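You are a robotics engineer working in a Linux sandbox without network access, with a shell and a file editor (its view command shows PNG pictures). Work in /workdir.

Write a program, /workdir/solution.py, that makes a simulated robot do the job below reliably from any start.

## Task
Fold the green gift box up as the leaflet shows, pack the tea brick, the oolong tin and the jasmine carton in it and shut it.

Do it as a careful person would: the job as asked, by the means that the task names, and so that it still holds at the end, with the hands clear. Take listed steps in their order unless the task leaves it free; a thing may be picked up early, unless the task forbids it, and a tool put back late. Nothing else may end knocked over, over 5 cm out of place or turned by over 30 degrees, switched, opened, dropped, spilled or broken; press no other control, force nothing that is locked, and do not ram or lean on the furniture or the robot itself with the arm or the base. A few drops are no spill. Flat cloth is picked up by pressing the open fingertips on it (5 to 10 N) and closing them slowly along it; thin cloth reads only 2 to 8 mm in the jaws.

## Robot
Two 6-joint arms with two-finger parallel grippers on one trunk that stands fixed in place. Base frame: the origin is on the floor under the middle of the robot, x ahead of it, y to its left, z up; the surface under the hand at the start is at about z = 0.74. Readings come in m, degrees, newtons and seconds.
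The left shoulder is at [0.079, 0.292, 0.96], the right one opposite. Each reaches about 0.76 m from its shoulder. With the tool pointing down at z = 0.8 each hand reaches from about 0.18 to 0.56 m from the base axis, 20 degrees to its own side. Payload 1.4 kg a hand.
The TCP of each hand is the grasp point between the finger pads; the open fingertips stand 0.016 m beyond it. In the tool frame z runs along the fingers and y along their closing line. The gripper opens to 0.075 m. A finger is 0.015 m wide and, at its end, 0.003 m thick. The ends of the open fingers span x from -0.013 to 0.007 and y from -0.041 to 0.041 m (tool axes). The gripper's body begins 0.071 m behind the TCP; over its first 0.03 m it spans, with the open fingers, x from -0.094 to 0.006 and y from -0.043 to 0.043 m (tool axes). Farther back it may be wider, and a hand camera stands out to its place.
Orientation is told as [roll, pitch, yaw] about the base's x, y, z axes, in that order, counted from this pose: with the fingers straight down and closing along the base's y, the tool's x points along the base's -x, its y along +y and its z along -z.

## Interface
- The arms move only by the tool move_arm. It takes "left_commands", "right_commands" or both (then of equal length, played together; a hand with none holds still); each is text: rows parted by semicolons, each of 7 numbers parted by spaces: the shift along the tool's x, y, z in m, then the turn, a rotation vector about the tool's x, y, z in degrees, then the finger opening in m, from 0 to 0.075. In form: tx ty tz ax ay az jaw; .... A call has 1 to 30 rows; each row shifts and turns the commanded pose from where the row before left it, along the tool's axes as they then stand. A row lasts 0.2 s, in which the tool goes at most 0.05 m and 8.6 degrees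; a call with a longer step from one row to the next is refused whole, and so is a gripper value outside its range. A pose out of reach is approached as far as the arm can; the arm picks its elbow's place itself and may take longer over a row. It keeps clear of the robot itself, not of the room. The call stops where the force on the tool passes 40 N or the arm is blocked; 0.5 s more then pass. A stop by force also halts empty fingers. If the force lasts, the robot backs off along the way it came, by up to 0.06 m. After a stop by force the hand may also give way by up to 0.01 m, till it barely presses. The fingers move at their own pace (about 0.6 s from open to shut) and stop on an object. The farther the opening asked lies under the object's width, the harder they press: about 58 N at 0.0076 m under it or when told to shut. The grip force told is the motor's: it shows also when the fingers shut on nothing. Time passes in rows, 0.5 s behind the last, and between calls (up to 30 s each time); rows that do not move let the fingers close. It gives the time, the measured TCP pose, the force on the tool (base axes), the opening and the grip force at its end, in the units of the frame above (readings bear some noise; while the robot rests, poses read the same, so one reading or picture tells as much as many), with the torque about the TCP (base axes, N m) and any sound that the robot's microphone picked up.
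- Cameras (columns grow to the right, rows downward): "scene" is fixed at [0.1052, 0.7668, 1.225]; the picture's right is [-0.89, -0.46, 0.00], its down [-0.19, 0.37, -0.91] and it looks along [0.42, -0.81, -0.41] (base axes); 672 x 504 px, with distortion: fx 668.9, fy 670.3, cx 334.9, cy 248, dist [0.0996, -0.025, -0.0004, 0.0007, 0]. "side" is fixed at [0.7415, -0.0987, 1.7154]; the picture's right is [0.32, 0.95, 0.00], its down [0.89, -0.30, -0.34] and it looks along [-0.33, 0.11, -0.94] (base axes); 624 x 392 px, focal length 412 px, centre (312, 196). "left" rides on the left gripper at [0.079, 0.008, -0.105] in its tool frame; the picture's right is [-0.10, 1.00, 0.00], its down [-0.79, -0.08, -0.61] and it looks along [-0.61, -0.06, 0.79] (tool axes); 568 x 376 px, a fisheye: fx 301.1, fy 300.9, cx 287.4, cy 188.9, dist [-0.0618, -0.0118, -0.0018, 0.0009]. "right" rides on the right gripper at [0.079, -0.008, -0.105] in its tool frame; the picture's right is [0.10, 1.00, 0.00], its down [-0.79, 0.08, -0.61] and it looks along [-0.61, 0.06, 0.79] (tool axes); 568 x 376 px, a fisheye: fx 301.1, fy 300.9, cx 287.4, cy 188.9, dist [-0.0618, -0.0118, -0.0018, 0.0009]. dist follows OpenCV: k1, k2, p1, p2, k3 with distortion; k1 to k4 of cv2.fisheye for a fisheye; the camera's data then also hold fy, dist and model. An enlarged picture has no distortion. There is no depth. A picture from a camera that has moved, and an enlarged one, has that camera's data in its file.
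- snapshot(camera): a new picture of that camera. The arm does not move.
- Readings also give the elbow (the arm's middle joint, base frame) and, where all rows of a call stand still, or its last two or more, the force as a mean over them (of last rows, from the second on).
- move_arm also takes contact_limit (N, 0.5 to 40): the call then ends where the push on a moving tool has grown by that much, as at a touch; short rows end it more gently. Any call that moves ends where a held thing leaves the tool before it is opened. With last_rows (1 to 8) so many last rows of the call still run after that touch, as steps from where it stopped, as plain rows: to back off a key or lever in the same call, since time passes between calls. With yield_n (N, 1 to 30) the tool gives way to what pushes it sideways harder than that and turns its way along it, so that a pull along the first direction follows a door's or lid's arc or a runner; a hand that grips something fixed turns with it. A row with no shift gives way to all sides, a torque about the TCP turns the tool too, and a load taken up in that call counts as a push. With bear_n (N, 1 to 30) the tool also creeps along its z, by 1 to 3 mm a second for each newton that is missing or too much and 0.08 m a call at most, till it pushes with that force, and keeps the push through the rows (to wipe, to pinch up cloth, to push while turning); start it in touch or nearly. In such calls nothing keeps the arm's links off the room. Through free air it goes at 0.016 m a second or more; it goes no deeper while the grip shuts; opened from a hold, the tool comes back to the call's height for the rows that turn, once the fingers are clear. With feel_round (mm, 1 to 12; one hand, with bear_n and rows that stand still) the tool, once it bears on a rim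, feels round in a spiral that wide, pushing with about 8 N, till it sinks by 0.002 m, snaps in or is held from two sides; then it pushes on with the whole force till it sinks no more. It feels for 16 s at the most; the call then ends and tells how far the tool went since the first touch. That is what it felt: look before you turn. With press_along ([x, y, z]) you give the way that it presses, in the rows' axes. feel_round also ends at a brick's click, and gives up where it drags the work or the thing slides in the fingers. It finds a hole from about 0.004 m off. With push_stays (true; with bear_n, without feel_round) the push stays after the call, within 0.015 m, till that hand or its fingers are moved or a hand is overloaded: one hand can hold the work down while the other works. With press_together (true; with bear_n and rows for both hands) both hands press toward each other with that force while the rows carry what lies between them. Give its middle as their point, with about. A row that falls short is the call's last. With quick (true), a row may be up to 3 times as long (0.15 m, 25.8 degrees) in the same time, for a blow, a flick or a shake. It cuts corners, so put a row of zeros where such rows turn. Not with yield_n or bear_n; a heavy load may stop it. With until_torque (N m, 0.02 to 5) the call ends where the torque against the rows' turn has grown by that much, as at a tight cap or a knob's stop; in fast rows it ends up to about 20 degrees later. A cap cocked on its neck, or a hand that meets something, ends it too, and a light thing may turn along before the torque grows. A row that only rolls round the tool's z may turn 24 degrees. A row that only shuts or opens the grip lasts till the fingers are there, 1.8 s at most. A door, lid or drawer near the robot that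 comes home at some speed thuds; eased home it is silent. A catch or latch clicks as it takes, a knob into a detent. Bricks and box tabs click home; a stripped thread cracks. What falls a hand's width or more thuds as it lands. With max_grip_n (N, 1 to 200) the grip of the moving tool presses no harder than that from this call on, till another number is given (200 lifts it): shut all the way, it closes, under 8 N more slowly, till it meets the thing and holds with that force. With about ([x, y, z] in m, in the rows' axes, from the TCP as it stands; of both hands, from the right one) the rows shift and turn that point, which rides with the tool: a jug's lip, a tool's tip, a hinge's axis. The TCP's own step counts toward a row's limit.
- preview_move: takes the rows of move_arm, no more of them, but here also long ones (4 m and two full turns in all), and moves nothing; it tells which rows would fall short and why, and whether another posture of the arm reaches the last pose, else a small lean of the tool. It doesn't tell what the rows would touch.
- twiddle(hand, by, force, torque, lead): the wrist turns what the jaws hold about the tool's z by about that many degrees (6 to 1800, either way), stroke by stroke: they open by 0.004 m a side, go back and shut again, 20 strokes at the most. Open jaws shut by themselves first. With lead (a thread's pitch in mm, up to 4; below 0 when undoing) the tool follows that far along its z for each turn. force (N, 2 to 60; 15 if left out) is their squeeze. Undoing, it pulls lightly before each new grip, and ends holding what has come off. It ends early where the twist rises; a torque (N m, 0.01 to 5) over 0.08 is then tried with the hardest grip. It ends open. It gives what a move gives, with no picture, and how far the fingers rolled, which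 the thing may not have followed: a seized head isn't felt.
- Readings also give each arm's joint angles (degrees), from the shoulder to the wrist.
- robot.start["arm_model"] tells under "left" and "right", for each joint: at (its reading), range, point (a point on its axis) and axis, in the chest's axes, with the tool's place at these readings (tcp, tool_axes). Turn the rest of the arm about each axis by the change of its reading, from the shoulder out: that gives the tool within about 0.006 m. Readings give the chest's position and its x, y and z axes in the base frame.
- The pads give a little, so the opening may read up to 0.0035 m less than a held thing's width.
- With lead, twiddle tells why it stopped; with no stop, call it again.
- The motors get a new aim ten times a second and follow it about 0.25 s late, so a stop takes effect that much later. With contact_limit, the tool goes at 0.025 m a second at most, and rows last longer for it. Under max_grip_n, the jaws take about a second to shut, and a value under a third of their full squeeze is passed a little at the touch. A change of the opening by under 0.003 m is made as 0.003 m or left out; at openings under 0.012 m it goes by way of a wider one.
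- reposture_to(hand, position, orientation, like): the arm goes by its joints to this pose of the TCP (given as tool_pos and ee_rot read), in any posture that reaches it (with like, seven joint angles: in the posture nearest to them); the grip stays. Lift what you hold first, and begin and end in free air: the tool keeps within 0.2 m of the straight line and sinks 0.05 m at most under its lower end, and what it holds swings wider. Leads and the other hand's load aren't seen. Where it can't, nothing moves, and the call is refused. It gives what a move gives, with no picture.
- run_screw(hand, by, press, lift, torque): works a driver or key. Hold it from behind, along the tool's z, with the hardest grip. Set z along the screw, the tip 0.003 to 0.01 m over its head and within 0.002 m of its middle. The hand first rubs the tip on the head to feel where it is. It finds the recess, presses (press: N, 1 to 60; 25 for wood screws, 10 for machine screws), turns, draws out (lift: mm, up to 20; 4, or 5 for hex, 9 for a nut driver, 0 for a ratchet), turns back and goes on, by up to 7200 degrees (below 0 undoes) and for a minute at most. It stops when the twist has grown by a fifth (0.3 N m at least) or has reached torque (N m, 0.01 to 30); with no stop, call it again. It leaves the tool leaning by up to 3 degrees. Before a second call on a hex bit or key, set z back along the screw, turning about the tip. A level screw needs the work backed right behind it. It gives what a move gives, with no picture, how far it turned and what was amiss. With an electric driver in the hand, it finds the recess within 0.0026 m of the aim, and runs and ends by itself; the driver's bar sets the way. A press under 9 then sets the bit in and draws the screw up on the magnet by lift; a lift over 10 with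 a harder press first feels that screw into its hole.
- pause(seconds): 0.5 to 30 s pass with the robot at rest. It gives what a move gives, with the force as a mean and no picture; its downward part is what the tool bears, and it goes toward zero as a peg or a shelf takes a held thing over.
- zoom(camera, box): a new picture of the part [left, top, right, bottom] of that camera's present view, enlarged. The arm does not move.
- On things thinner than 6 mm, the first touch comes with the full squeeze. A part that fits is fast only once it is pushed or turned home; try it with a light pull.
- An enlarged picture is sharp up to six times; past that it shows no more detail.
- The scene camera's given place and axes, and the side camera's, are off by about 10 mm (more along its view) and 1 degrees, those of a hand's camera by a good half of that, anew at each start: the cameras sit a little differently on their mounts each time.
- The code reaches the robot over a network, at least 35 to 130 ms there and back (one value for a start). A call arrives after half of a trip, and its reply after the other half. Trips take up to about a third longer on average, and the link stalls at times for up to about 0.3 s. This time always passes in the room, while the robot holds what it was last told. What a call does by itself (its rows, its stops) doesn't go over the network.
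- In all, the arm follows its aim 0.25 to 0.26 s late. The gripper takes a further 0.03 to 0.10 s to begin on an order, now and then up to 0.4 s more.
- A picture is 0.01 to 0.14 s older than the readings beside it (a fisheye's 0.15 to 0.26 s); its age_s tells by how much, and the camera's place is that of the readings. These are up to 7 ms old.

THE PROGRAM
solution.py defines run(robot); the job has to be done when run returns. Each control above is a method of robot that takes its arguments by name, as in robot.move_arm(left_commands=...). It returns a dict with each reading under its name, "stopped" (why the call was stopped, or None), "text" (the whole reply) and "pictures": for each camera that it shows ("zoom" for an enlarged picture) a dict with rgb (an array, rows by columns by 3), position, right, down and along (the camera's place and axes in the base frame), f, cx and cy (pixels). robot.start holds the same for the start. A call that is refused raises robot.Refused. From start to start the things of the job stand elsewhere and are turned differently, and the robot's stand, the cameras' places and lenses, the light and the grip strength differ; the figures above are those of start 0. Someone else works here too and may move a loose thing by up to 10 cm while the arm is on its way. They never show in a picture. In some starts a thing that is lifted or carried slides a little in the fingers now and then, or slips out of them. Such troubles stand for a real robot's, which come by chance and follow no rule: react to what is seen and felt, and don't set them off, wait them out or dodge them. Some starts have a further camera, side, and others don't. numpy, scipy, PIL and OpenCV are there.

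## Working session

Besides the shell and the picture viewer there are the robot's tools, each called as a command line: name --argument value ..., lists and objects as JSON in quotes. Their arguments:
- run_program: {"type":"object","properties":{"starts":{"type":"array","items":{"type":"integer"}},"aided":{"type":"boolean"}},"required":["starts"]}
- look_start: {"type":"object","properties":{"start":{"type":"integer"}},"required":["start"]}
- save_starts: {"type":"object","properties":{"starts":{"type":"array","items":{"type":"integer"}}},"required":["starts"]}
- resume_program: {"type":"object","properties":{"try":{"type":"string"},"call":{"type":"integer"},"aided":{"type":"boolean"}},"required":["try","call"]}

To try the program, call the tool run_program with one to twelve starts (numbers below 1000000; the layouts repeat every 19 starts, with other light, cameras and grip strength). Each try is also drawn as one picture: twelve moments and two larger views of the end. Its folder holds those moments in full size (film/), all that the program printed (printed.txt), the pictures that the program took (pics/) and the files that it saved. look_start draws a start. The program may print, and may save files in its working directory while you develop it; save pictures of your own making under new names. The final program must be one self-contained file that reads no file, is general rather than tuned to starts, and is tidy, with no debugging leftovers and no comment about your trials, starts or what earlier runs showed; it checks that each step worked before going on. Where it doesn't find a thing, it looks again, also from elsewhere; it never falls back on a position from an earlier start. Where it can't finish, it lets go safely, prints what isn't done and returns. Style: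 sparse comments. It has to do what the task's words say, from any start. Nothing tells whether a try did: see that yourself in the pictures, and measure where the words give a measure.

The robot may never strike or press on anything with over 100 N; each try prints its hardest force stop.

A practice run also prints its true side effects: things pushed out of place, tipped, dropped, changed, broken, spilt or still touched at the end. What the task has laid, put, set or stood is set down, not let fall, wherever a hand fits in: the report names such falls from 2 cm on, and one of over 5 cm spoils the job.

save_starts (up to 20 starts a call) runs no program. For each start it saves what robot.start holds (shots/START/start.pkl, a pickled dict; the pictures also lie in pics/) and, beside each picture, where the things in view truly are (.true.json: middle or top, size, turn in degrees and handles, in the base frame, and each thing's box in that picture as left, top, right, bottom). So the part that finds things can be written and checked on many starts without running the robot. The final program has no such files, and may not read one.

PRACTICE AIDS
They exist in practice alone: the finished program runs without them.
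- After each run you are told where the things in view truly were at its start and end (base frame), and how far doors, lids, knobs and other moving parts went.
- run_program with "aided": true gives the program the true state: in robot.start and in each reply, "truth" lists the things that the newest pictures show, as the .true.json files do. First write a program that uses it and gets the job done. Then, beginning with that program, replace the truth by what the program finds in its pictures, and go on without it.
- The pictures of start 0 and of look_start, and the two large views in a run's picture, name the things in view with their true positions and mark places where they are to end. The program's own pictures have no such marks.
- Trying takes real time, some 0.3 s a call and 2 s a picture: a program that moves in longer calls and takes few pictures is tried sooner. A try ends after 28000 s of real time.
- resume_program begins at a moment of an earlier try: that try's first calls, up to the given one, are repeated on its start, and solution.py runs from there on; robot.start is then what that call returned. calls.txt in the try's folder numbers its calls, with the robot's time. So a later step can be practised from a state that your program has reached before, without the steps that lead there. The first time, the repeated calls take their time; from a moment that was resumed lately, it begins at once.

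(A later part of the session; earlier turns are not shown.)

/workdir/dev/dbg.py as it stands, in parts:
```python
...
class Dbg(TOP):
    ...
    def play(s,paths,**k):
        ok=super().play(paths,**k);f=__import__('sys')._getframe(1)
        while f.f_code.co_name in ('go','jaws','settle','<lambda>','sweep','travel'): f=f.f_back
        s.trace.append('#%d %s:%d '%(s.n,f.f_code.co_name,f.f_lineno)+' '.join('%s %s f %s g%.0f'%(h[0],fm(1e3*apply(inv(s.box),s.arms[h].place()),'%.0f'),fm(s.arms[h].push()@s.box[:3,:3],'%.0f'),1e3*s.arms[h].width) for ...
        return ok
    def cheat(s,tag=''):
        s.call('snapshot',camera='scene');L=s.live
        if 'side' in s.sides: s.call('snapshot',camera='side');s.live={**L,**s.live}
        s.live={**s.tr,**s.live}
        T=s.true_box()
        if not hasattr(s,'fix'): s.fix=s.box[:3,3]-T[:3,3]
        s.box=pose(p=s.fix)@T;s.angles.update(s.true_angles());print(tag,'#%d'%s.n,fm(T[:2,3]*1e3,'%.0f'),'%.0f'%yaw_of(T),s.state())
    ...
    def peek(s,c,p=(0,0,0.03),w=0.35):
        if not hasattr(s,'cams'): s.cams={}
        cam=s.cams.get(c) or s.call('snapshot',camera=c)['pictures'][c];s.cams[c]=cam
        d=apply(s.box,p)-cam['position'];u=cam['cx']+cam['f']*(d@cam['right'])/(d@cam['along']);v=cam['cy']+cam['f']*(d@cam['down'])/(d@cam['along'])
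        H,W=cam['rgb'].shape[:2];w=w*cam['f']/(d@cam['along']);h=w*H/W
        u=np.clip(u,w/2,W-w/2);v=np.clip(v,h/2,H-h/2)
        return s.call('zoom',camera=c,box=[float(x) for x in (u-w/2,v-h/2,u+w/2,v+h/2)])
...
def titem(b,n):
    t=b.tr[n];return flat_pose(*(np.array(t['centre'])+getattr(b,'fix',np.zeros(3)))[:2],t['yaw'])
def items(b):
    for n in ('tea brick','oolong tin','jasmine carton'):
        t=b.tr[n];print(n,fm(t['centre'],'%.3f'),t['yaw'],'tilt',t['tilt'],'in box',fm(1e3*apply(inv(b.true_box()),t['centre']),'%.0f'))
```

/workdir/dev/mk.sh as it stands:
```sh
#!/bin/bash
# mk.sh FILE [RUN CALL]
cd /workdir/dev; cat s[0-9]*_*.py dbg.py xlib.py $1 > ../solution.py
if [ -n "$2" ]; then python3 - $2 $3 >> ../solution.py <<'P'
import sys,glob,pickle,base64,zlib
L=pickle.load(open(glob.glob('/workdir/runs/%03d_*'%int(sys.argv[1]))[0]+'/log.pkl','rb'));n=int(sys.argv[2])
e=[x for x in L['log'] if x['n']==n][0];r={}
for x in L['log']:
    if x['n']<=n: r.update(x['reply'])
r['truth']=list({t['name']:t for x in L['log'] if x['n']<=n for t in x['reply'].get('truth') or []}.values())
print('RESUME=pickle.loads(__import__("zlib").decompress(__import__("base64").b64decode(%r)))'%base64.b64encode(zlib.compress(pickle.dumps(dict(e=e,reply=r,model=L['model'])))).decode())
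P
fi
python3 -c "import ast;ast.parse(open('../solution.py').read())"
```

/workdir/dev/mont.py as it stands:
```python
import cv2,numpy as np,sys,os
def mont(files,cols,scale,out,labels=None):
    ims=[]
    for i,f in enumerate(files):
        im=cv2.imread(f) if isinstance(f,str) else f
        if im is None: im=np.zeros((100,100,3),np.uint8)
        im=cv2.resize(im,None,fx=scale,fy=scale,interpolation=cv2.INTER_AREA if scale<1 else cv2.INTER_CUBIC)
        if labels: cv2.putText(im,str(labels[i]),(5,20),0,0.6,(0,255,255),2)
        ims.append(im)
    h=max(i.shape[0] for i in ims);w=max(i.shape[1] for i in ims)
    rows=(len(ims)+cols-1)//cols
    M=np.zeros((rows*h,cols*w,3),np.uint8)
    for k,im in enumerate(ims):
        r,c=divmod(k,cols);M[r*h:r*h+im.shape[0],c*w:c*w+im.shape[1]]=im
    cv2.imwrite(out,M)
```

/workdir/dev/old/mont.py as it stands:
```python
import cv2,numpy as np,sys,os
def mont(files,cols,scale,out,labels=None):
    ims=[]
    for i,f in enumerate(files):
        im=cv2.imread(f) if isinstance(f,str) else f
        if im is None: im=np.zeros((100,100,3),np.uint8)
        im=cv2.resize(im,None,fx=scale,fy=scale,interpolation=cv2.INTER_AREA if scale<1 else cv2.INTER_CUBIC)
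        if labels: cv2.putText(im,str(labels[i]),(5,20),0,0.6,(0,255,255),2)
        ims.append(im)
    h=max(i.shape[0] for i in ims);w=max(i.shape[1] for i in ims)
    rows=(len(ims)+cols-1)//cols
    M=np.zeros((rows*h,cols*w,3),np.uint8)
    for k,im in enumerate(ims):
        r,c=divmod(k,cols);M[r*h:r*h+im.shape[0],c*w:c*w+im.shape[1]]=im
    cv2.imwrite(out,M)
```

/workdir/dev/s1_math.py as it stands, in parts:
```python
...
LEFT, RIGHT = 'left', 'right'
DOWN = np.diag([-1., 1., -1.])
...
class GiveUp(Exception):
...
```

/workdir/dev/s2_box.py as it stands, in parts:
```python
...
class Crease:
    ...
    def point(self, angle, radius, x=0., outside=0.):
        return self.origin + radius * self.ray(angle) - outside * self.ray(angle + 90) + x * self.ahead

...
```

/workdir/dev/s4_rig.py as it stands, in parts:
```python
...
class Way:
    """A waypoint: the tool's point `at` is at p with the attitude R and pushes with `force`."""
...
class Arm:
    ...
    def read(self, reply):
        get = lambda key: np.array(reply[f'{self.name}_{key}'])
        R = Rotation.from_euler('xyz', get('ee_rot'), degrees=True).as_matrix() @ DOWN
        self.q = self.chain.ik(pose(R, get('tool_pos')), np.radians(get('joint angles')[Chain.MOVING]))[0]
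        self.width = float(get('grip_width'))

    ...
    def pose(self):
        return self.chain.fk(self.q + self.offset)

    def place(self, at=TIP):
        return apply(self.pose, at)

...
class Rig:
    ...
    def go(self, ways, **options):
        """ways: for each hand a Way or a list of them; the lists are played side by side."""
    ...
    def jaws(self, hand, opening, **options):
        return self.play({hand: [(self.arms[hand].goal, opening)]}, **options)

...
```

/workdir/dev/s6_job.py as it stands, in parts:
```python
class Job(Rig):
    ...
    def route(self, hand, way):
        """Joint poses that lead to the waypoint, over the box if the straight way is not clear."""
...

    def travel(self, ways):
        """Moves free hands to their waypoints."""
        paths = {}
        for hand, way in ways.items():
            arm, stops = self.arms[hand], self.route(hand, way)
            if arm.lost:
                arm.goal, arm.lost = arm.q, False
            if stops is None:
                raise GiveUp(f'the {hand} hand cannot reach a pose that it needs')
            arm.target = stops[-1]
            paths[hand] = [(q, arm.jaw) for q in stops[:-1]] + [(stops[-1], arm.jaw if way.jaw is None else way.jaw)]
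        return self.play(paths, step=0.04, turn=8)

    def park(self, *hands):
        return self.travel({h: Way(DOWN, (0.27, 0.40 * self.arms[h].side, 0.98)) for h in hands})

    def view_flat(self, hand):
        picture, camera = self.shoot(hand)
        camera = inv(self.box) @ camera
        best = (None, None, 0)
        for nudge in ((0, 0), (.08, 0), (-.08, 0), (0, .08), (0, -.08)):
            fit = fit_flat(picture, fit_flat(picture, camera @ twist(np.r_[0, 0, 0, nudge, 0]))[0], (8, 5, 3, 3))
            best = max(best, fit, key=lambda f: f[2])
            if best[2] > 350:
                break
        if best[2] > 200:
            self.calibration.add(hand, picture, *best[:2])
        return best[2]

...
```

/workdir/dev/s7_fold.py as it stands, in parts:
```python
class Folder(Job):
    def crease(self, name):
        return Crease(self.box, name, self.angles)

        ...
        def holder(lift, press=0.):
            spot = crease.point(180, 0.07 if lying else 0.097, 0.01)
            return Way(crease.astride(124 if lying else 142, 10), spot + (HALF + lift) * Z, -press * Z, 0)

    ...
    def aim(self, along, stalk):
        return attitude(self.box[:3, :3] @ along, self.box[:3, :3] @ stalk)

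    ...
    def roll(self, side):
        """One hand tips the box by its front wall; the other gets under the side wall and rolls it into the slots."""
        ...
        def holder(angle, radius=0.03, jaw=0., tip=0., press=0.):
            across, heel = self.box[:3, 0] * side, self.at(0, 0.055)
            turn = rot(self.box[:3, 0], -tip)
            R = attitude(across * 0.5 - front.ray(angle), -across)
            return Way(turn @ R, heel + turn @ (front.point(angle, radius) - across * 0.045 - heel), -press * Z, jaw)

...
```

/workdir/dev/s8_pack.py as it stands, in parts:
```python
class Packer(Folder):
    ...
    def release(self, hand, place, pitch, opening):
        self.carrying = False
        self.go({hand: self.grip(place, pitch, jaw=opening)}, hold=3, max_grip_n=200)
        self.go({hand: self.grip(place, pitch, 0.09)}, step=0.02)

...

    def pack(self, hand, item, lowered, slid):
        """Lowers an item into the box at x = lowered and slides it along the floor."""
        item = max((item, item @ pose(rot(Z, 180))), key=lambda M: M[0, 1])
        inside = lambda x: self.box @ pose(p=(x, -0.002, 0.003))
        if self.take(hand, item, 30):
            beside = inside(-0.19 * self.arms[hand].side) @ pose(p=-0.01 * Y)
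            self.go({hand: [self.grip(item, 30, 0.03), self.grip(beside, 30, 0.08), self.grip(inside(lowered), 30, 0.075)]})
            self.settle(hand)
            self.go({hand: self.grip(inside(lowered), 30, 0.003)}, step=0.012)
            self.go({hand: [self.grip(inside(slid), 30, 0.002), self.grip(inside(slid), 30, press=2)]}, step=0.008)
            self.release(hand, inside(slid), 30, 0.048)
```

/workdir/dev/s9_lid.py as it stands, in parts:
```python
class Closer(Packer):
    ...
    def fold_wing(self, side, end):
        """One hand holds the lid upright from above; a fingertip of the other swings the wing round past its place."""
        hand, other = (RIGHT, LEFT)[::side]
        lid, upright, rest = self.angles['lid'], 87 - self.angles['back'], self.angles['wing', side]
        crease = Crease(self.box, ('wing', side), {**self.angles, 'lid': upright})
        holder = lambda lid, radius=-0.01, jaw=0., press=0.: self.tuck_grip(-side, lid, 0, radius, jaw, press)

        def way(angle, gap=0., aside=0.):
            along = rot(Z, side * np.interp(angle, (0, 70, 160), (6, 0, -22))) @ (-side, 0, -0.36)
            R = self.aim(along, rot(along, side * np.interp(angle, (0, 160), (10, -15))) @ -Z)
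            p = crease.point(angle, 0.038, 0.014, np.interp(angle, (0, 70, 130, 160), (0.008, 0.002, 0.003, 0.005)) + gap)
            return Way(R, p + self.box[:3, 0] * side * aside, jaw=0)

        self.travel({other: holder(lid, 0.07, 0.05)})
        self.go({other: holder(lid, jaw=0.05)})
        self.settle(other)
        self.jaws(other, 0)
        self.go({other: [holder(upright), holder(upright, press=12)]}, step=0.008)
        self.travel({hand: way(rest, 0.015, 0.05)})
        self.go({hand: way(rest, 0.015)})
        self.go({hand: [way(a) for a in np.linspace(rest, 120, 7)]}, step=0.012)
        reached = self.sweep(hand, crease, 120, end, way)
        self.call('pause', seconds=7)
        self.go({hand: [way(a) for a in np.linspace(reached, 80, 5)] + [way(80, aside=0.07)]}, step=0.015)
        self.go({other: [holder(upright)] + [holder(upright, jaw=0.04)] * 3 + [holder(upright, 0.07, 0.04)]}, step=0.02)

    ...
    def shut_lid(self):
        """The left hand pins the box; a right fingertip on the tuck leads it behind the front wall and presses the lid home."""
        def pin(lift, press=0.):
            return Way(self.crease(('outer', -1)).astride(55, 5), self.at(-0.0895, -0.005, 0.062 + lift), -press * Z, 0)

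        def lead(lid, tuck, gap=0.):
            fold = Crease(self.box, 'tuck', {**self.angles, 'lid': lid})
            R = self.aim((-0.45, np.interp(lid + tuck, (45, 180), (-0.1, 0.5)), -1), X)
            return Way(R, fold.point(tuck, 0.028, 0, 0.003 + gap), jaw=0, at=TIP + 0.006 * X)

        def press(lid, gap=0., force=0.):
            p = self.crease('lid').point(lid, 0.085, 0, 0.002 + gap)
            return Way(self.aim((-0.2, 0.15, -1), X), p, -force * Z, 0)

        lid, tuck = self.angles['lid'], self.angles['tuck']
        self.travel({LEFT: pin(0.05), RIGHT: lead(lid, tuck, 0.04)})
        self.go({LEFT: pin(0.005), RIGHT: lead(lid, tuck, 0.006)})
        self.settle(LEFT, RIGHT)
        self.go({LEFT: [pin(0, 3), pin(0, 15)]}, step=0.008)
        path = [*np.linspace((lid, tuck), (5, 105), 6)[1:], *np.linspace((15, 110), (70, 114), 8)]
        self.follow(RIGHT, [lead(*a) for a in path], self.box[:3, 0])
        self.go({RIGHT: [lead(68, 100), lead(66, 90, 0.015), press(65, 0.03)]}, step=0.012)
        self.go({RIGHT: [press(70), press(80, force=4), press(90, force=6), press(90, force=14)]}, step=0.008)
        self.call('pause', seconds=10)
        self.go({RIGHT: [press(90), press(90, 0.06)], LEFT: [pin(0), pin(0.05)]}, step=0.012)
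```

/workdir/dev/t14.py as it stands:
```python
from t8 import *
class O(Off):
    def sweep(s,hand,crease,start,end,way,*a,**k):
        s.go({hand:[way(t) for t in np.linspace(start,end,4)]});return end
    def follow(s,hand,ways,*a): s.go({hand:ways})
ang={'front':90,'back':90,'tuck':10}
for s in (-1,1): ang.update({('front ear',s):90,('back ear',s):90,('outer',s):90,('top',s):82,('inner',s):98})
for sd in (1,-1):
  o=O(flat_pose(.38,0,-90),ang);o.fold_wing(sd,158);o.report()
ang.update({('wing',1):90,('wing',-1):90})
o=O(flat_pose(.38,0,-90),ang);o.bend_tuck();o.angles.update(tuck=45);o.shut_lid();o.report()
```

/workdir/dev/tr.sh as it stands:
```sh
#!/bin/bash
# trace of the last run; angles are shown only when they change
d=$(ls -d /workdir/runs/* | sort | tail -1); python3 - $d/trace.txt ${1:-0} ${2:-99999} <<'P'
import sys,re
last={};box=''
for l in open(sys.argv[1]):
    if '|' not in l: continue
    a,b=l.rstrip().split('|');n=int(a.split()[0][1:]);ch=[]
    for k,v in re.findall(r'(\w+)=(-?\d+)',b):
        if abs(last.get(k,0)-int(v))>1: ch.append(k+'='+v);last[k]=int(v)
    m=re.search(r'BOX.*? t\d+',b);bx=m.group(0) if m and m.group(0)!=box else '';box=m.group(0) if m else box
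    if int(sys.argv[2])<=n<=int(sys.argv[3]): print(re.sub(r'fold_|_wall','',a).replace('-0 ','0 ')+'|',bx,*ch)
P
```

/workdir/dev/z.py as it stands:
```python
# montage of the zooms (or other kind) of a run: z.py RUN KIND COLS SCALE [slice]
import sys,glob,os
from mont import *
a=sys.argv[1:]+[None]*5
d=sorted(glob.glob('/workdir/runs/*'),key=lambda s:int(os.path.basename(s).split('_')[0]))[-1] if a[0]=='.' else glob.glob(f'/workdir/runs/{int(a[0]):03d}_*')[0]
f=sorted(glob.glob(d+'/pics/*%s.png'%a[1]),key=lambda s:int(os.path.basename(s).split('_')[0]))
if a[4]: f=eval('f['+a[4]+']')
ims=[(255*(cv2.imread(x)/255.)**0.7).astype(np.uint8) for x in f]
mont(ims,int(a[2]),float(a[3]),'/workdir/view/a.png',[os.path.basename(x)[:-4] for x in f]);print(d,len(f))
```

```bash
cd /workdir/dev; python3 - <<'P'
import re
s=open('s9_lid.py').read()
s=s.replace("R = self.aim((-0.45, np.interp(lid + tuck, (45, 180), (-0.1, 0.5)), -1), X)","R = self.aim((-0.5, np.interp(lid + tuck, (45, 180), (0.05, 0.5)), -1), X)")
s=s.replace("lead(lid, tuck, 0.04)","lead(lid, tuck, 0.025)")
s=s.replace("p = self.crease('lid').point(lid, 0.085, 0, 0.002 + gap)\n            return Way(self.aim((-0.2, 0.15, -1), X), p, -force * Z, 0)","p = self.crease('lid').point(lid, 0.085, 0, 0.002 + gap)\n            return Way(self.aim((-0.5, 0.15, -1), X), p, -force * Z, 0)")
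s=s.replace("holder(lid, 0.07, 0.05)","holder(lid, 0.062, 0.05)").replace("holder(upright, 0.07, 0.04)","holder(upright, 0.062, 0.04)")
open('s9_lid.py','w').write(s)
P
python3 t14.py; git -C /workdir status 2>/dev/null | head -3; cat /workdir/runs/055_start1/printed.txt | tail -12; cat x9.py
```

```text
fold_wing:21 l  mar J4:16 trunk 130 z 223/196 gap 9000 
fold_wing:22 l  mar J4:33 trunk 132 z 151/197 gap 9000 tuck:1
fold_wing:25 l  mar J4:24 trunk 107 z 151/195 gap 9000 lid:-1 tuck:-1
fold_wing:26 r  mar J4:10 trunk 101 z 116/67 gap 145 
fold_wing:27 r  mar J5:18 trunk 109 z 116/67 gap 96 
fold_wing:28 r  mar J5:18 trunk 127 z 117/68 gap 48 Rwin:-1
sweep:4 r  mar J5:31 trunk 131 z 118/70 gap 30 
fold_wing:31 r  mar J5:18 trunk 131 z 118/70 gap 30 
fold_wing:32 l  mar J4:8 trunk 107 z 150/193 gap 137 lid:-1 tuck:-1
fold_wing:21 r  mar J4:16 trunk 130 z 223/196 gap 9000 
fold_wing:22 r  mar J4:33 trunk 132 z 151/196 gap 9000 tuck:1
fold_wing:25 r  mar J4:24 trunk 107 z 151/194 gap 9000 lid:-1 tuck:-1
fold_wing:26 l  mar J4:10 trunk 101 z 116/67 gap 145 
fold_wing:27 l  mar J5:18 trunk 109 z 116/67 gap 96 
fold_wing:28 l  mar J5:18 trunk 127 z 117/68 gap 48 Lwin:-1
sweep:4 l  mar J5:31 trunk 131 z 118/70 gap 30 
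fold_wing:31 l  mar J5:18 trunk 131 z 118/70 gap 30 
fold_wing:32 r  mar J4:8 trunk 107 z 150/192 gap 137 lid:-1 tuck:-1
bend_tuck:37 r  mar J4:29 trunk 191 z 236/204 gap 9000 
bend_tuck:38 r  mar J4:41 trunk 175 z 179/203 gap 9000 
bend_tuck:41 r  mar J3:36 trunk 91 z 168/159 gap 9000 lid:4 tuck:-1
bend_tuck:43 r  mar J3:51 trunk 166 z 164/193 gap 9000 tuck:-1
shut_lid:70 l  mar J5:57 trunk 119 z 110/145 gap 99 Lwin:6
shut_lid:70 r  mar J4:24 trunk 132 z 203/196 gap 83 
shut_lid:71 l  mar J5:57 trunk 110 z 65/100 gap 94 Lout:5 Ltop:4 Linn:6
shut_lid:71 r  mar J4:30 trunk 150 z 190/199 gap 94 tuck:6
shut_lid:73 l  mar J3:56 trunk 93 z 60/95 gap 94 Lout:1 Ltop:-1 Linn:2
follow:5 r  mar J4:37 trunk 88 z 66/106 gap 59 tuck:-1
shut_lid:76 r  mar J3:47 trunk 76 z 71/113 gap 64 tuck:-1
shut_lid:77 r  mar J3:58 trunk 114 z 59/115 gap 37 
shut_lid:79 r  mar J4:60 trunk 139 z 59/115 gap 37 
shut_lid:79 l  mar J5:57 trunk 110 z 60/95 gap 41 Lout:1 Ltop:-1 Linn:2 Lwin:6
 #378 374 5 -89 back=90 front=90 Lbe=90 Lfe=90 Linn=106 Lout=90 Ltop=70 Rbe=90 Rfe=90 Rinn=97 Rout=90 Rtop=82 tuck=12
tea brick 0.374 0.037 0.753 -88.0 tilt 0 in box -32 1 13
oolong tin 0.461 0.412 0.751 -89.0 tilt 0 in box -405 94 11
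jasmine carton 0.462 -0.500 0.751 97.0 tilt 0 in box 506 79 11
 #391 374 5 -89 back=90 front=90 Lbe=90 Lfe=90 Linn=105 Lout=90 Ltop=70 Rbe=90 Rfe=90 Rinn=97 Rout=90 Rtop=82 tuck=12
tea brick 0.376 0.062 0.753 -96.0 tilt 0 in box -57 3 13
oolong tin 0.381 0.013 0.754 -90.0 tilt 0 in box -8 7 14
jasmine carton 0.462 -0.500 0.751 97.0 tilt 0 in box 506 79 11
 #404 373 2 -88 back=90 front=90 Lbe=90 Lfe=90 Linn=105 Lout=90 Ltop=70 Rbe=90 Rfe=90 Rinn=97 Rout=90 Rtop=82 tuck=12
tea brick 0.375 0.058 0.753 -95.0 tilt 0 in box -56 4 13
oolong tin 0.380 0.010 0.754 -90.0 tilt 0 in box -8 7 14
jasmine carton 0.364 -0.044 0.754 91.0 tilt 0 in box 46 -11 14
def main(b):
    b.park(LEFT,RIGHT)
    for y in (0.18,0.3,0.45):
      for name,R in (('toward p0',attitude(-Z,-X)),('toward p-20',attitude(-Z-X*.36,-X)),('toward p30',attitude(-Z+X*.58,-X)),('own',attitude(-Z,Y)),('own lean',attitude(-Z-X*.45,Y)),('opp',attitude(-Z,-Y)),('diag',attitude(-Z,Y-X))):
        a=b.arms[LEFT];w=Way(R,(0.33,y,TABLE+0.035))
        if a.solve(w.pose,a.chain.rest) is None: print(y,name,'unreach');continue
        ok=b.travel({LEFT:Way(R,(0.38,y,TABLE+0.06))});M=a.chain.fk(a.goal)
        d=M[:3,:3].T@(-X*0.007);e=M[:3,:3].T@(-Z*0.05)
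        r=b.call('preview_move',left_commands=';'.join(['%f %f %f 0 0 0 0.075'%tuple(e)]+['%f %f %f 0 0 0 0.075'%tuple(d)]*29))
        print('P',y,name,ok,fm(apply(M,TIP),'%.3f'),r['text'][:420].replace('\n',' / '))
```

```bash
cd /workdir/dev; python3 - <<'P'
s=open('s8_pack.py').read()
s=s.replace("def pack(self, hand, item, lowered, slid):","def pack(self, hand, item, lowered, slid):")
s=s.replace("self.release(hand, inside(slid), 30, 0.048)","self.release(hand, inside(slid), 30, 0.046)")
open('s8_pack.py','w').write(s)
P
cat > x8.py <<'P'
def main(b):
    b.cheat()
    b.jaws(LEFT,0.03,hold=2);b.jaws(RIGHT,0.035,hold=2)
    up={}
    for h,a in b.arms.items():
        a.goal=a.target=a.q
        up[h]=Way(a.pose[:3,:3],a.place()+0.08*Z)
    b.go(up);b.park(LEFT,RIGHT);b.cheat()
    for h,n,lo,sl in ((LEFT,'tea brick',-.03,-.03),(LEFT,'oolong tin',.03,-.003),(RIGHT,'jasmine carton',.046,.044)):
        b.pack(h,titem(b,n),lo,sl);b.park(h);b.cheat(n);items(b)
    print('PACKED',b.n)
    b.fold_wing(1,158);b.cheat('w1');b.peek('scene',(0,0.03,0.08),0.45)
    b.fold_wing(-1,158);b.cheat('w2');b.park(LEFT,RIGHT);b.cheat();b.peek('scene',(0,0.03,0.08),0.45);b.peek('side',(0,0.03,0.08),0.45)
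P
./mk.sh x8.py 58 345; python3 dry.py 2>&1 | tail -3
```

```text
dry: 19 lines []
```

resume_program --try "058_start1" --call 345 --aided true

```text
start 1: the program ran to its end; ended at 714 s after 64 calls; force stops 1, the hardest at 43 N; side effects: none; picture: runs/059_start1/film.png
truly, at the start (base frame, m): green gift box middle [0.416, -0.169, 0.741], turned 175.0 degrees; tea brick middle [0.422, 0.198, 0.75], turned -94.0 degrees; green gift box inside top [0.415, -0.173, 0.743], turned 175.0 degrees; oolong tin middle [0.396, 0.279, 0.751], turned -149.0 degrees; jasmine carton middle [0.462, -0.5, 0.751], turned 97.0 degrees; green gift box right back ear middle [0.296, -0.241, 0.741], turned to 0.0 degrees (shut 90.0, open 0.0); green gift box right outer wall middle [0.294, -0.159, 0.741], turned to -0.0 degrees (shut 90.0, open 0.0); green gift box back wall middle [0.409, -0.252, 0.741], turned to -0.0 degrees (shut 90.0, open 0.0); green gift box right lid wing middle [0.299, -0.325, 0.741], turned to 0.0 degrees (shut 90.0, open 0.0); green gift box right wall top middle [0.261, -0.156, 0.741], turned to 0.0 degrees (shut 90.0, open 0.0); green gift box right inner wall middle [0.23, -0.153, 0.741], turned to 0.0 degrees (shut 90.0, open 0.0); green gift box lid middle [0.402, -0.333, 0.741], turned to -0.0 degrees (shut 90.0, open 0.0); green gift box right front ear middle [0.309, -0.078, 0.741], turned to -0.0 degrees (shut 90.0, open 0.0); green gift box front wall middle [0.423, -0.087, 0.741], turned to 0.0 degrees (shut 90.0, open 0.0); green gift box tuck flap middle [0.395, -0.41, 0.741], turned to -0.0 degrees (shut 90.0, open 0.0); green gift box left back ear middle [0.522, -0.26, 0.741], turned to 0.0 degrees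 (shut 90.0, open 0.0)
truly, at the end (base frame, m): green gift box middle [0.363, 0.026, 0.741], turned -95.0 degrees; tea brick middle [0.362, 0.412, 0.75], turned -89.0 degrees; green gift box inside top [0.367, 0.026, 0.743], turned -95.0 degrees; oolong tin middle [0.464, 0.421, 0.751], turned -98.0 degrees; jasmine carton middle [0.351, -0.019, 0.754], turned 83.0 degrees; green gift box tuck flap middle [0.415, 0.022, 0.929], turned to 7.3 degrees (shut 90.0, open 0.0); green gift box right lid wing middle [0.401, -0.079, 0.853], turned to 23.4 degrees (shut 90.0, open 0.0); green gift box lid middle [0.417, 0.022, 0.852], turned to -0.7 degrees (shut 90.0, open 0.0); green gift box left lid wing middle [0.425, 0.125, 0.853], turned to 0.9 degrees (shut 90.0, open 0.0); green gift box right wall top middle [0.356, -0.064, 0.8], turned to 83.0 degrees (shut 90.0, open 0.0); green gift box right back ear middle [0.386, -0.066, 0.769], turned to 89.5 degrees (shut 90.0, open 0.0); green gift box right inner wall middle [0.356, -0.06, 0.772], turned to 96.3 degrees (shut 90.0, open 0.0); green gift box right outer wall middle [0.356, -0.067, 0.771], turned to 89.6 degrees (shut 90.0, open 0.0); green gift box left wall top middle [0.37, 0.116, 0.8], turned to 81.2 degrees (shut 90.0, open 0.0); green gift box back wall middle [0.417, 0.022, 0.771], turned to 90.3 degrees (shut 90.0, open 0.0); green gift box left inner wall middle [0.37, 0.112, 0.772], turned to 98.0 degrees (shut 90.0, open 0.0)
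truly, parts that move: green gift box right back ear turns from 90 (shut) to 0 (open) degrees: 0 at the start, 0 to 89.5 on the way, 89.5 at the end; green gift box right outer wall turns from 90 (shut) to 0 (open) degrees: -0 at the start, -0 to 89.6 on the way, 89.6 at the end; green gift box back wall turns from 90 (shut) to 0 (open) degrees: -0 at the start, -0 to 91 on the way, 90.3 at the end; green gift box right lid wing turns from 90 (shut) to 0 (open) degrees: 0 at the start, 0 to 52.5 on the way, 23.4 at the end; green gift box right wall top turns from 90 (shut) to 0 (open) degrees: 0 at the start, 0 to 83 on the way, 83 at the end; green gift box right inner wall turns from 90 (shut) to 0 (open) degrees: 0 at the start, 0 to 97 on the way, 96.3 at the end; green gift box lid turns from 90 (shut) to 0 (open) degrees: -0 at the start, -6.3 to 0.1 on the way, -0.7 at the end; green gift box right front ear turns from 90 (shut) to 0 (open) degrees: -0 at the start, -0 to -0 on the way, -0 at the end
 #347 374 4 -89 back=91 front=90 Lbe=90 Lfe=90 Linn=100 Lout=90 Ltop=80 lid=3 Rbe=90 Rfe=90 Rinn=97 Rout=90 Rtop=82 tuck=10
TEXT #351 ['stopped in row 6 (left hand): the force on the tool passed its limit at 43 N (the readings are from after the stop); the commanded pose is now the measured one']
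 #353 393 5 -99 BOX 0 0 19 y0 t20 back=90 front=90 Lbe=90 Lfe=90 Linn=98 Lout=90 Ltop=81 Rbe=90 Rfe=90 Rinn=96 Rout=90 Rtop=83 tuck=10
tea brick #360 384 7 -99 back=90 front=90 Lbe=90 Lfe=90 Linn=98 Lout=90 Ltop=81 Rbe=90 Rfe=90 Rinn=96 Rout=90 Rtop=83 tuck=10
tea brick 0.362 0.412 0.750 -89.0 tilt 0 in box -397 -85 10
oolong tin 0.461 0.412 0.751 -89.0 tilt 0 in box -412 13 11
jasmine carton 0.462 -0.500 0.751 97.0 tilt 0 in box 489 156 11
oolong tin #367 384 7 -99 back=90 front=90 Lbe=90 Lfe=90 Linn=98 Lout=90 Ltop=81 Rbe=90 Rfe=90 Rinn=96 Rout=90 Rtop=83 tuck=10
tea brick 0.362 0.412 0.750 -89.0 tilt 0 in box -397 -85 10
oolong tin 0.464 0.421 0.751 -98.0 tilt 0 in box -421 14 11
jasmine carton 0.462 -0.500 0.751 97.0 tilt 0 in box 489 156 11
jasmine carton #380 379 3 -96 back=90 front=90 Lbe=90 Lfe=90 Linn=98 Lout=90 Ltop=81 Rbe=90 Rfe=90 Rinn=96 Rout=90 Rtop=83 tuck=10
tea brick 0.362 0.412 0.750 -89.0 tilt 0 in box -405 -60 10
oolong tin 0.464 0.421 0.751 -98.0 tilt 0 in box -425 41 11
jasmine carton 0.364 -0.043 0.754 83.0 tilt 0 in box 47 -10 14
PACKED 380
w1 #402 361 14 -97 back=90 front=90 Lbe=90 Lfe=90 Linn=98 Lout=90 Ltop=81 Rbe=90 Rfe=90 Rinn=96 Rwin=24 Rout=90 Rtop=83 tuck=7
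TEXT #405 ['right hand out of reach, approached as far as the arm can: row 7 (row 7: the arm would meet the other arm; short by 0.024 m and 4.0 degrees)']
TEXT #406 ['right hand out of reach, approached as far as the arm can: row 1 (row 1: the arm would meet the other arm; short by 0.022 m and 2.0 degrees)']
TEXT #409 ['right hand out of reach, approached as far as the arm can: row 1 (row 1: the arm would meet the other arm; short by 0.007 m and 1.0 degrees)']
GIVEUP the left hand cannot reach a pose that it needs [('main', 1115), ('fold_wing', 976), ('travel', 592)]
```

```bash
cd /workdir/dev; ./tr.sh
```

```text
#348 main:1105 l -102 -22 15 f -1 0 -2 g30 |  back=90 front=90 Lfe=90 Linn=99 Lout=90 Ltop=80 Rinn=97 Rout=90 Rtop=82
#349 main:1105 r 61 -70 13 f 1 -1 -5 g35 | 
#350 main:1110 l -104 -29 87 f 0 0 3 g30 r 67 -79 81 f 0 1 6 g35 | BOX -7 -26 57 y0 t20
#351 park:598 l -97 47 172 f 0 0 0 g33 r 42 16 207 f 0 0 0 g35 STOP | BOX -6 28 64 y-7 t32
#354 take:915 l -413 -115 84 f -2 12 -22 g68 | BOX -1 -9 -0 y0 t0 tuck=10
#355 take:916 l -418 -120 28 f -5 17 -38 g68 | 
#356 take:917 l -411 -120 22 f -3 17 -37 g68 | 
#357 take:918 l -410 -120 21 f -3 16 -36 g0 | 
#358 park:598 l -381 -190 256 f 1 1 -13 g0 | 
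#361 take:915 l -430 -10 85 f 0 8 -13 g68 | 
#362 take:916 l -434 -11 26 f 0 10 -17 g68 | 
#363 take:917 l -429 -8 22 f 0 10 -18 g68 | 
#364 take:918 l -425 -8 20 f 0 9 -17 g1 | 
#365 park:598 l -381 -181 259 f 1 1 -16 g1 | 
#368 take:915 r 495 144 74 f -1 2 -4 g68 | 
#369 take:916 r 497 147 16 f -1 3 -5 g68 | 
#370 take:917 r 492 147 10 f -1 3 -5 g68 | 
#371 take:918 r 493 148 10 f -1 3 -5 g39 | 
#372 pack:944 r 53 -13 84 f 0 0 0 g39 | 
#373 pack:945 r 49 -12 84 f -1 0 0 g39 | 
#374 pack:946 r 51 -13 15 f -1 1 -2 g39 | BOX 2 -2 -0 y1 t0
#375 pack:947 r 50 -14 14 f -1 2 -6 g39 | 
#376 release:924 r 49 -12 14 f -1 1 -3 g46 | BOX 5 -4 -0 y3 t0
#377 release:925 r 50 -13 97 f 0 0 1 g46 | 
#378 park:598 r 418 -47 244 f -1 0 -3 g46 | 
#381 wing:971 l -23 42 211 f 2 0 4 g50 | 
#382 wing:972 l -27 41 138 f 2 0 4 g50 |  tuck=13
#383 wing:973 l -27 45 141 f 2 0 6 g50 | 
#384 wing:974 l -25 47 145 f 2 0 5 g3 | BOX 0 -11 1 y1 t0 tuck=3
#385 wing:975 l -28 50 141 f 1 -2 -9 g3 | BOX 0 -12 1 y1 t1 lid=-3
#386 wing:976 r 176 76 122 f -2 0 -1 g0 |  Rbe=90
#387 wing:977 r 126 75 119 f -2 0 0 g0 | 
#388 wing:978 r 87 42 119 f -11 1 -3 g0 | BOX -2 -13 -0 y0 t0 Rwin=49
#389 wing:979 r 84 45 119 f -13 2 -4 g0 | BOX -2 -13 1 y0 t0 Rwin=52
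#390 wing:979 r 85 40 121 f -7 -2 0 g0 | BOX -3 -15 -0 y-1 t0 lid=-5 Rwin=45
#391 wing:979 r 86 38 126 f -7 -2 1 g0 | BOX -4 -17 -0 y-1 t0 Rwin=40
#392 wing:979 r 87 38 129 f -9 -2 0 g0 | BOX -4 -17 -0 y-2 t0 Rwin=38
#393 wing:979 r 86 37 129 f -9 -2 1 g0 | 
#394 wing:979 r 85 38 130 f -11 -2 1 g0 | 
#395 wing:979 r 79 41 136 f -10 -1 0 g0 | BOX -5 -17 -0 y-2 t0 Rwin=40
#396 wing:979 r 72 50 140 f -10 1 0 g0 | BOX -9 -18 1 y-1 t0 Rwin=30
#397 wing:979 r 60 70 147 f -8 5 -3 g0 | BOX -9 -17 1 y0 t0 Rwin=24
#399 wing:981 r 164 16 124 f -4 2 -1 g0 | BOX -10 -22 1 y-1 t0
#400 wing:982 l -24 52 209 f 1 0 5 g41 | BOX -9 -19 -0 y-1 t0 tuck=7
#405 wing:971 r 70 71 191 f 0 0 0 g50 STOP | BOX -12 1 -0 y2 t0
#406 wing:972 r 70 70 190 f 0 0 0 g50 STOP | 
#407 wing:973 r 70 71 190 f 0 0 0 g50 | 
#408 wing:974 r 70 70 191 f 0 0 0 g0 | 
#409 wing:975 r 70 70 191 f 0 0 0 g0 STOP | 
```

View /workdir/runs/059_start1/film.png

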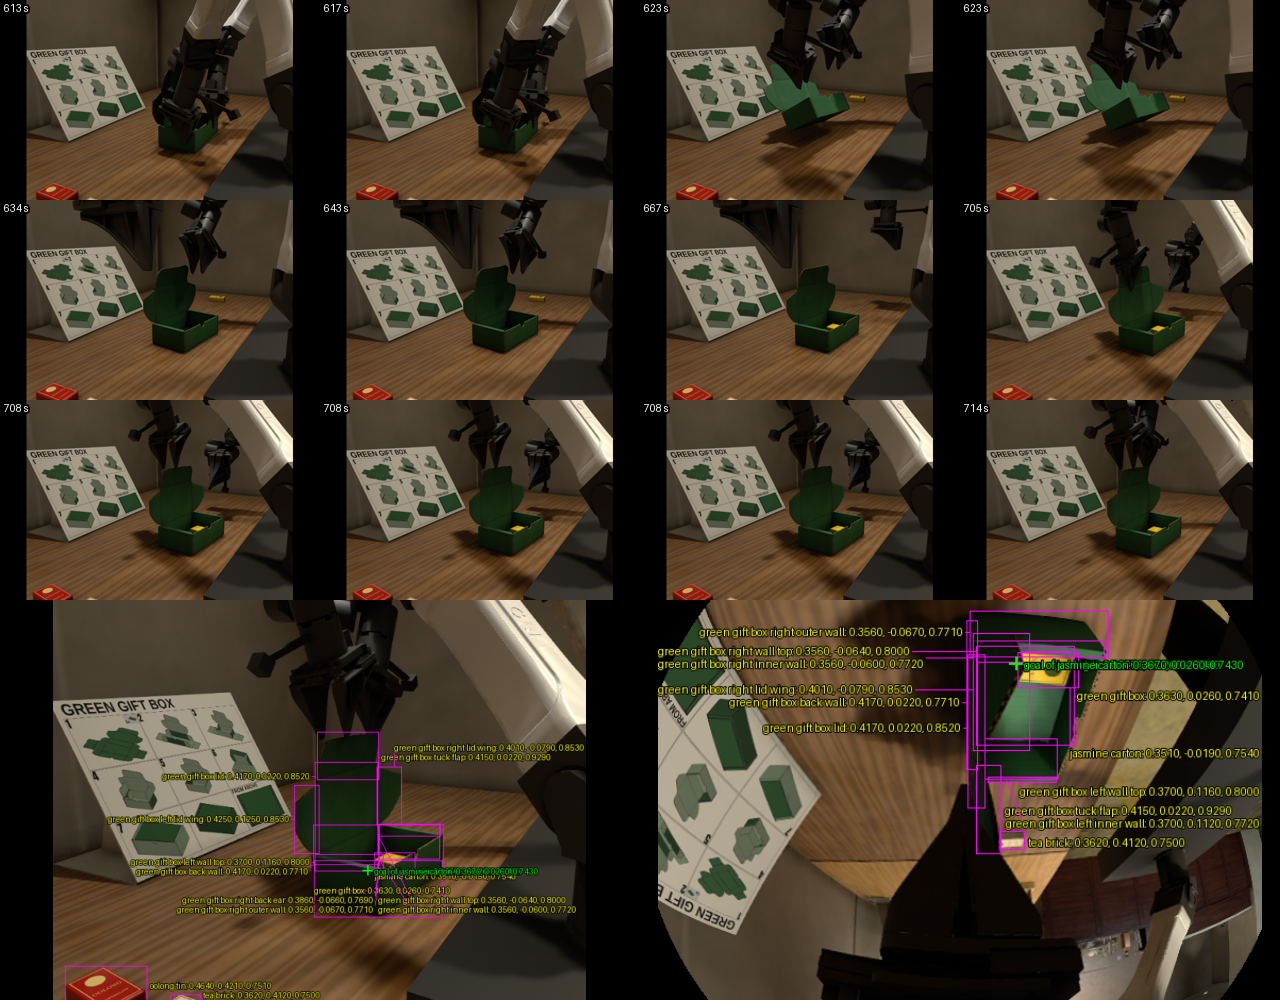

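```bash
cd /workdir/dev; python3 - <<'P'
s=open('s6_job.py').read()
a=s.index("    def travel(self, ways):");b=s.index("    def view_flat")
s=s[:a]+'''    def travel(self, ways):
        """Moves free hands to their waypoints, one after the other."""
        for hand, way in ways.items():
            arm = self.arms[hand]
            for _ in range(3):
                stops, lost = self.route(hand, way), arm.lost
                if stops is None:
                    raise GiveUp(f'the {hand} hand cannot reach a pose that it needs')
                if lost:
                    arm.goal = arm.q
                arm.target, arm.lost = stops[-1], False
                path = [(q, arm.jaw) for q in stops[:-1]] + [(stops[-1], arm.jaw if way.jaw is None else way.jaw)]
                if self.play({hand: path}, step=0.04, turn=8):
                    if lost:
                        arm.goal = arm.q
                        self.play({hand: path[-1:]})
                    break
            else:
                raise GiveUp(f'the way of the {hand} hand is blocked')

    def park(self, *hands):
        hands = sorted(hands, key=lambda hand: -self.arms[hand].place()[2])
        self.travel({hand: Way(DOWN, (0.27, 0.40 * self.arms[hand].side, 0.98)) for hand in hands})

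'''+s[b:]
open('s6_job.py','w').write(s)
s=open('s9_lid.py').read()
s=s.replace("holder(upright, 0.062, 0.04)]}, step=0.02)","holder(upright, 0.062, 0.04)]}, step=0.02)\n        self.park(other)")
open('s9_lid.py','w').write(s)
P
cat > x8.py <<'P'
def main(b):
    b.cheat()
    print('click',b.roll(-1));b.park(LEFT,RIGHT);b.cheat()
    for h,n,lo,sl in ((LEFT,'tea brick',-.03,-.03),(LEFT,'oolong tin',.03,-.003),(RIGHT,'jasmine carton',.046,.044)):
        b.pack(h,titem(b,n),lo,sl);b.park(h);b.cheat(n)
    items(b);print('PACKED',b.n)
    b.fold_wing(1,158);b.cheat('w1');b.peek('scene',(0,0.03,0.08),0.45)
    b.fold_wing(-1,158);b.cheat('w2');b.park(LEFT,RIGHT);b.cheat();b.peek('scene',(0,0.03,0.08),0.45);b.peek('side',(0,0.03,0.08),0.45)
P
./mk.sh x8.py 54 318; python3 dry.py 2>&1 | tail -3
```

```text
dry: 14 lines []
```

resume_program --try "054_start1" --call 318 --aided true

```text
start 1: the program ran to its end; ended at 795 s after 130 calls; force stops 0; side effects: none; picture: runs/060_start1/film.png
truly, at the start (base frame, m): green gift box middle [0.416, -0.169, 0.741], turned 175.0 degrees; tea brick middle [0.422, 0.198, 0.75], turned -94.0 degrees; green gift box inside top [0.415, -0.173, 0.743], turned 175.0 degrees; oolong tin middle [0.396, 0.279, 0.751], turned -149.0 degrees; jasmine carton middle [0.462, -0.5, 0.751], turned 97.0 degrees; green gift box right back ear middle [0.296, -0.241, 0.741], turned to 0.0 degrees (shut 90.0, open 0.0); green gift box right outer wall middle [0.294, -0.159, 0.741], turned to -0.0 degrees (shut 90.0, open 0.0); green gift box back wall middle [0.409, -0.252, 0.741], turned to -0.0 degrees (shut 90.0, open 0.0); green gift box right lid wing middle [0.299, -0.325, 0.741], turned to 0.0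 degrees (shut 90.0, open 0.0); green gift box right wall top middle [0.261, -0.156, 0.741], turned to 0.0 degrees (shut 90.0, open 0.0); green gift box right inner wall middle [0.23, -0.153, 0.741], turned to 0.0 degrees (shut 90.0, open 0.0); green gift box lid middle [0.402, -0.333, 0.741], turned to -0.0 degrees (shut 90.0, open 0.0); green gift box right front ear middle [0.309, -0.078, 0.741], turned to -0.0 degrees (shut 90.0, open 0.0); green gift box front wall middle [0.423, -0.087, 0.741], turned to 0.0 degrees (shut 90.0, open 0.0); green gift box tuck flap middle [0.395, -0.41, 0.741], turned to -0.0 degrees (shut 90.0, open 0.0); green gift box left back ear middle [0.522, -0.26, 0.741], turned to 0.0 degrees (shut 90.0, open 0.0)
truly, at the end (base frame, m): green gift box middle [0.365, -0.001, 0.741], turned -86.0 degrees; tea brick middle [0.366, 0.05, 0.753], turned -98.0 degrees; green gift box inside top [0.369, -0.001, 0.743], turned -86.0 degrees; oolong tin middle [0.373, 0.005, 0.754], turned -92.0 degrees; jasmine carton middle [0.359, -0.046, 0.754], turned 93.0 degrees; green gift box right lid wing middle [0.406, -0.079, 0.853], turned to 94.1 degrees (shut 90.0, open 0.0); green gift box left lid wing middle [0.394, 0.083, 0.853], turned to 90.8 degrees (shut 90.0, open 0.0); green gift box right wall top middle [0.371, -0.091, 0.8], turned to 82.4 degrees (shut 90.0, open 0.0); green gift box left wall top middle [0.358, 0.089, 0.8], turned to 77.9 degrees (shut 90.0, open 0.0); green gift box right outer wall middle [0.372, -0.095, 0.771], turned to 89.6 degrees (shut 90.0, open 0.0); green gift box right inner wall middle [0.371, -0.088, 0.772], turned to 96.9 degrees (shut 90.0, open 0.0); green gift box left front ear middle [0.328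, 0.086, 0.769], turned to 89.5 degrees (shut 90.0, open 0.0); green gift box left outer wall middle [0.358, 0.092, 0.771], turned to 89.6 degrees (shut 90.0, open 0.0); green gift box left inner wall middle [0.358, 0.085, 0.772], turned to 101.3 degrees (shut 90.0, open 0.0); green gift box right back ear middle [0.402, -0.089, 0.769], turned to 89.5 degrees (shut 90.0, open 0.0); green gift box left back ear middle [0.389, 0.091, 0.769], turned to 89.5 degrees (shut 90.0, open 0.0)
truly, parts that move: green gift box right back ear turns from 90 (shut) to 0 (open) degrees: 0 at the start, 0 to 89.5 on the way, 89.5 at the end; green gift box right outer wall turns from 90 (shut) to 0 (open) degrees: -0 at the start, -0 to 89.6 on the way, 89.6 at the end; green gift box back wall turns from 90 (shut) to 0 (open) degrees: -0 at the start, -0 to 90.9 on the way, 89.1 at the end; green gift box right lid wing turns from 90 (shut) to 0 (open) degrees: 0 at the start, 0 to 159.2 on the way, 94.1 at the end; green gift box right wall top turns from 90 (shut) to 0 (open) degrees: 0 at the start, 0 to 82.4 on the way, 82.4 at the end; green gift box right inner wall turns from 90 (shut) to 0 (open) degrees: 0 at the start, 0 to 97.1 on the way, 96.9 at the end; green gift box lid turns from 90 (shut) to 0 (open) degrees: -0 at the start, -3.2 to 3.4 on the way, -1.2 at the end; green gift box right front ear turns from 90 (shut) to 0 (open) degrees: -0 at the start, -0 to 89.5 on the way, 89.5 at the end
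 #320 373 6 -89 back=88 front=90 Lbe=85 Lfe=90 Rbe=90 Rfe=90 Rinn=97 Rout=90 Rtop=82 tuck=10
click False
 #361 374 5 -89 back=89 front=90 Lbe=90 Lfe=90 Linn=101 Lout=90 Ltop=78 Rbe=90 Rfe=90 Rinn=97 Rout=90 Rtop=82 tuck=10
tea brick #374 374 4 -89 back=89 front=90 Lbe=90 Lfe=90 Linn=101 Lout=90 Ltop=78 Rbe=90 Rfe=90 Rinn=97 Rout=90 Rtop=82 tuck=10
oolong tin #387 374 5 -89 back=89 front=90 Lbe=90 Lfe=90 Linn=101 Lout=90 Ltop=78 Rbe=90 Rfe=90 Rinn=97 Rout=90 Rtop=82 tuck=10
jasmine carton #400 372 0 -87 back=89 front=90 Lbe=90 Lfe=90 Linn=101 Lout=90 Ltop=78 Rbe=90 Rfe=90 Rinn=97 Rout=90 Rtop=82 tuck=10
tea brick 0.375 0.051 0.753 -99.0 tilt 0 in box -51 6 13
oolong tin 0.381 0.006 0.754 -94.0 tilt 0 in box -6 9 14
jasmine carton 0.365 -0.044 0.754 92.0 tilt 0 in box 44 -9 14
PACKED 400
w1 #419 368 -1 -86 back=89 front=90 Lbe=90 Lfe=90 Linn=101 Lout=90 Ltop=78 Rbe=90 Rfe=90 Rinn=97 Rwin=94 Rout=90 Rtop=82 tuck=8
w2 #441 365 -1 -86 back=89 front=90 Lbe=90 Lfe=90 Linn=101 Lwin=91 Lout=90 Ltop=78 Rbe=90 Rfe=90 Rinn=97 Rwin=94 Rout=90 Rtop=82 tuck=7
 #445 365 -1 -86 back=89 front=90 Lbe=90 Lfe=90 Linn=101 Lwin=91 Lout=90 Ltop=78 Rbe=90 Rfe=90 Rinn=97 Rwin=94 Rout=90 Rtop=82 tuck=7
```

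```bash
cd /workdir/dev; ./tr.sh 336 360; ./tr.sh 400 445; python3 z.py . zoom 3 0.7
```

```text
#336 roll:887 l -80 -20 49 f 0 -1 -1 g36 | BOX 2 2 1 y0 t0 Lout=86 Ltop=92
#337 roll:887 l -81 -21 48 f 0 0 -4 g36 |  Linn=13 Ltop=94
#338 roll:887 l -82 -21 44 f 0 1 -6 g36 | BOX 2 2 -0 y0 t0 Linn=29 Ltop=90
#339 roll:887 l -83 -21 36 f -1 0 -4 g36 |  Linn=36 Lout=88 Ltop=98
#340 roll:887 l -84 -20 31 f -1 0 -3 g33 | BOX 2 2 1 y0 t0 Linn=46
#341 roll:887 l -86 -20 23 f -1 0 -3 g31 |  Linn=58
#342 roll:887 l -85 -19 19 f -2 0 -3 g26 |  Linn=62
#343 roll:887 l -84 -19 19 f -3 1 -3 g21 | BOX 2 2 -0 y0 t0 Linn=64 Ltop=96
#344 roll:887 l -85 -19 19 f -4 1 -3 g19 |  Linn=73 Ltop=91
#345 roll:890 l -82 -20 19 f 0 2 -6 g19 |  Linn=76 Ltop=88
#346 roll:891 l -83 -20 19 f 0 2 -6 g18 |  Linn=80 Ltop=85
#347 roll:890 l -87 -20 19 f 1 2 -7 g9 | BOX 2 2 1 y0 t0 Linn=111 Lout=90 Ltop=69
#348 roll:891 l -87 -19 19 f 1 2 -7 g11 |  Linn=107
#349 roll:890 l -88 -19 19 f 1 2 -7 g9 | BOX 2 2 -0 y0 t0 Linn=111
#350 roll:891 l -88 -19 19 f 1 2 -7 g9 | BOX 2 1 -0 y0 t0
#351 roll:890 l -88 -20 19 f 1 2 -7 g9 | 
#352 roll:891 l -87 -20 19 f 1 2 -7 g10 | BOX 2 1 1 y0 t0 Linn=109
#353 roll:890 l -88 -20 19 f 1 2 -7 g9 | BOX 2 2 -0 y0 t0 Linn=104 Ltop=76
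#354 roll:891 l -88 -20 19 f 1 2 -7 g11 | 
#355 roll:894 l -121 -22 7 f 0 0 2 g75 | BOX 2 1 -0 y0 t0
#356 roll:895 l -123 -23 75 f 0 -1 3 g75 r 48 -53 32 f -1 0 -1 g2 | BOX 2 1 1 y0 t0 Linn=101 Ltop=78
#357 roll:896 r 49 -55 108 f 0 0 1 g35 | 
#358 park:606 r 399 -108 242 f 0 0 -1 g35 |  back=89
#359 park:606 l -400 -96 243 f 0 0 -2 g75 | 
#401 wing:979 l -18 55 222 f 0 0 1 g50 | 
#402 wing:980 l -15 56 153 f 1 0 0 g50 | 
#403 wing:981 l -17 56 150 f 0 0 1 g50 | 
#404 wing:982 l -17 57 149 f 0 -1 2 g2 | BOX 2 -4 1 y1 t0 tuck=2
#405 wing:983 l -17 58 147 f 0 -1 -10 g2 | BOX 1 -4 -0 y1 t0 lid=-3
#406 wing:984 r 174 79 123 f -2 0 0 g0 | BOX 1 -4 1 y1 t0
#407 wing:985 r 123 81 118 f -1 0 0 g0 | 
#408 wing:986 r 71 22 117 f -3 1 0 g0 | BOX 1 -4 -0 y1 t0 Rwin=113
#409 wing:987 r 65 24 117 f -3 2 1 g0 |  Rwin=124
#410 wing:987 r 62 29 123 f -3 2 0 g0 | BOX 1 -4 1 y1 t0 Rwin=132
#411 wing:987 r 57 34 125 f -2 2 0 g0 |  Rwin=144
#412 wing:987 r 54 40 125 f -3 2 0 g0 |  Rwin=155
#413 wing:987 r 52 42 124 f -4 3 -1 g0 |  Rwin=159
#415 wing:989 r 162 21 125 f -1 0 0 g0 |  Rwin=94
#416 wing:990 l -14 61 223 f 0 -1 1 g40 | BOX 1 -4 -0 y1 t0 tuck=8
#417 park:606 l -409 -78 243 f 0 0 -2 g40 | 
#423 wing:979 r 15 62 225 f 0 0 0 g50 | 
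#424 wing:980 r 17 58 149 f 0 0 1 g50 | 
#425 wing:981 r 16 59 152 f 0 0 1 g50 | 
#426 wing:982 r 16 58 153 f 0 0 1 g2 | BOX -0 -3 1 y0 t0
#427 wing:983 r 17 60 150 f 0 -1 -11 g2 | 
#428 wing:984 l -176 79 123 f 3 0 -1 g0 | 
#429 wing:985 l -124 78 119 f 2 1 0 g0 | 
#430 wing:986 l -72 22 118 f 5 2 0 g0 |  Lwin=108
#431 wing:987 l -65 24 119 f 4 2 -1 g0 |  Lwin=119
#432 wing:987 l -63 27 123 f 5 2 -1 g0 |  Lwin=124
#433 wing:987 l -58 34 129 f 5 3 -1 g0 |  Lwin=135
#434 wing:987 l -54 39 126 f 4 3 -1 g0 |  Lwin=145
#435 wing:987 l -51 43 125 f 3 2 -1 g0 |  Lwin=154
#437 wing:989 l -162 19 125 f 2 1 -1 g0 |  Lwin=91
#438 wing:990 r 15 62 225 f 0 0 0 g40 | BOX -0 -3 -0 y0 t0
#439 park:606 r 387 -124 243 f 0 0 -3 g40 | 
#442 park:606 r 387 -122 243 f 0 0 -2 g40 | 
#443 park:606 l -411 -66 242 f 0 0 -1 g0 | 
/workdir/runs/060_start1 3
```

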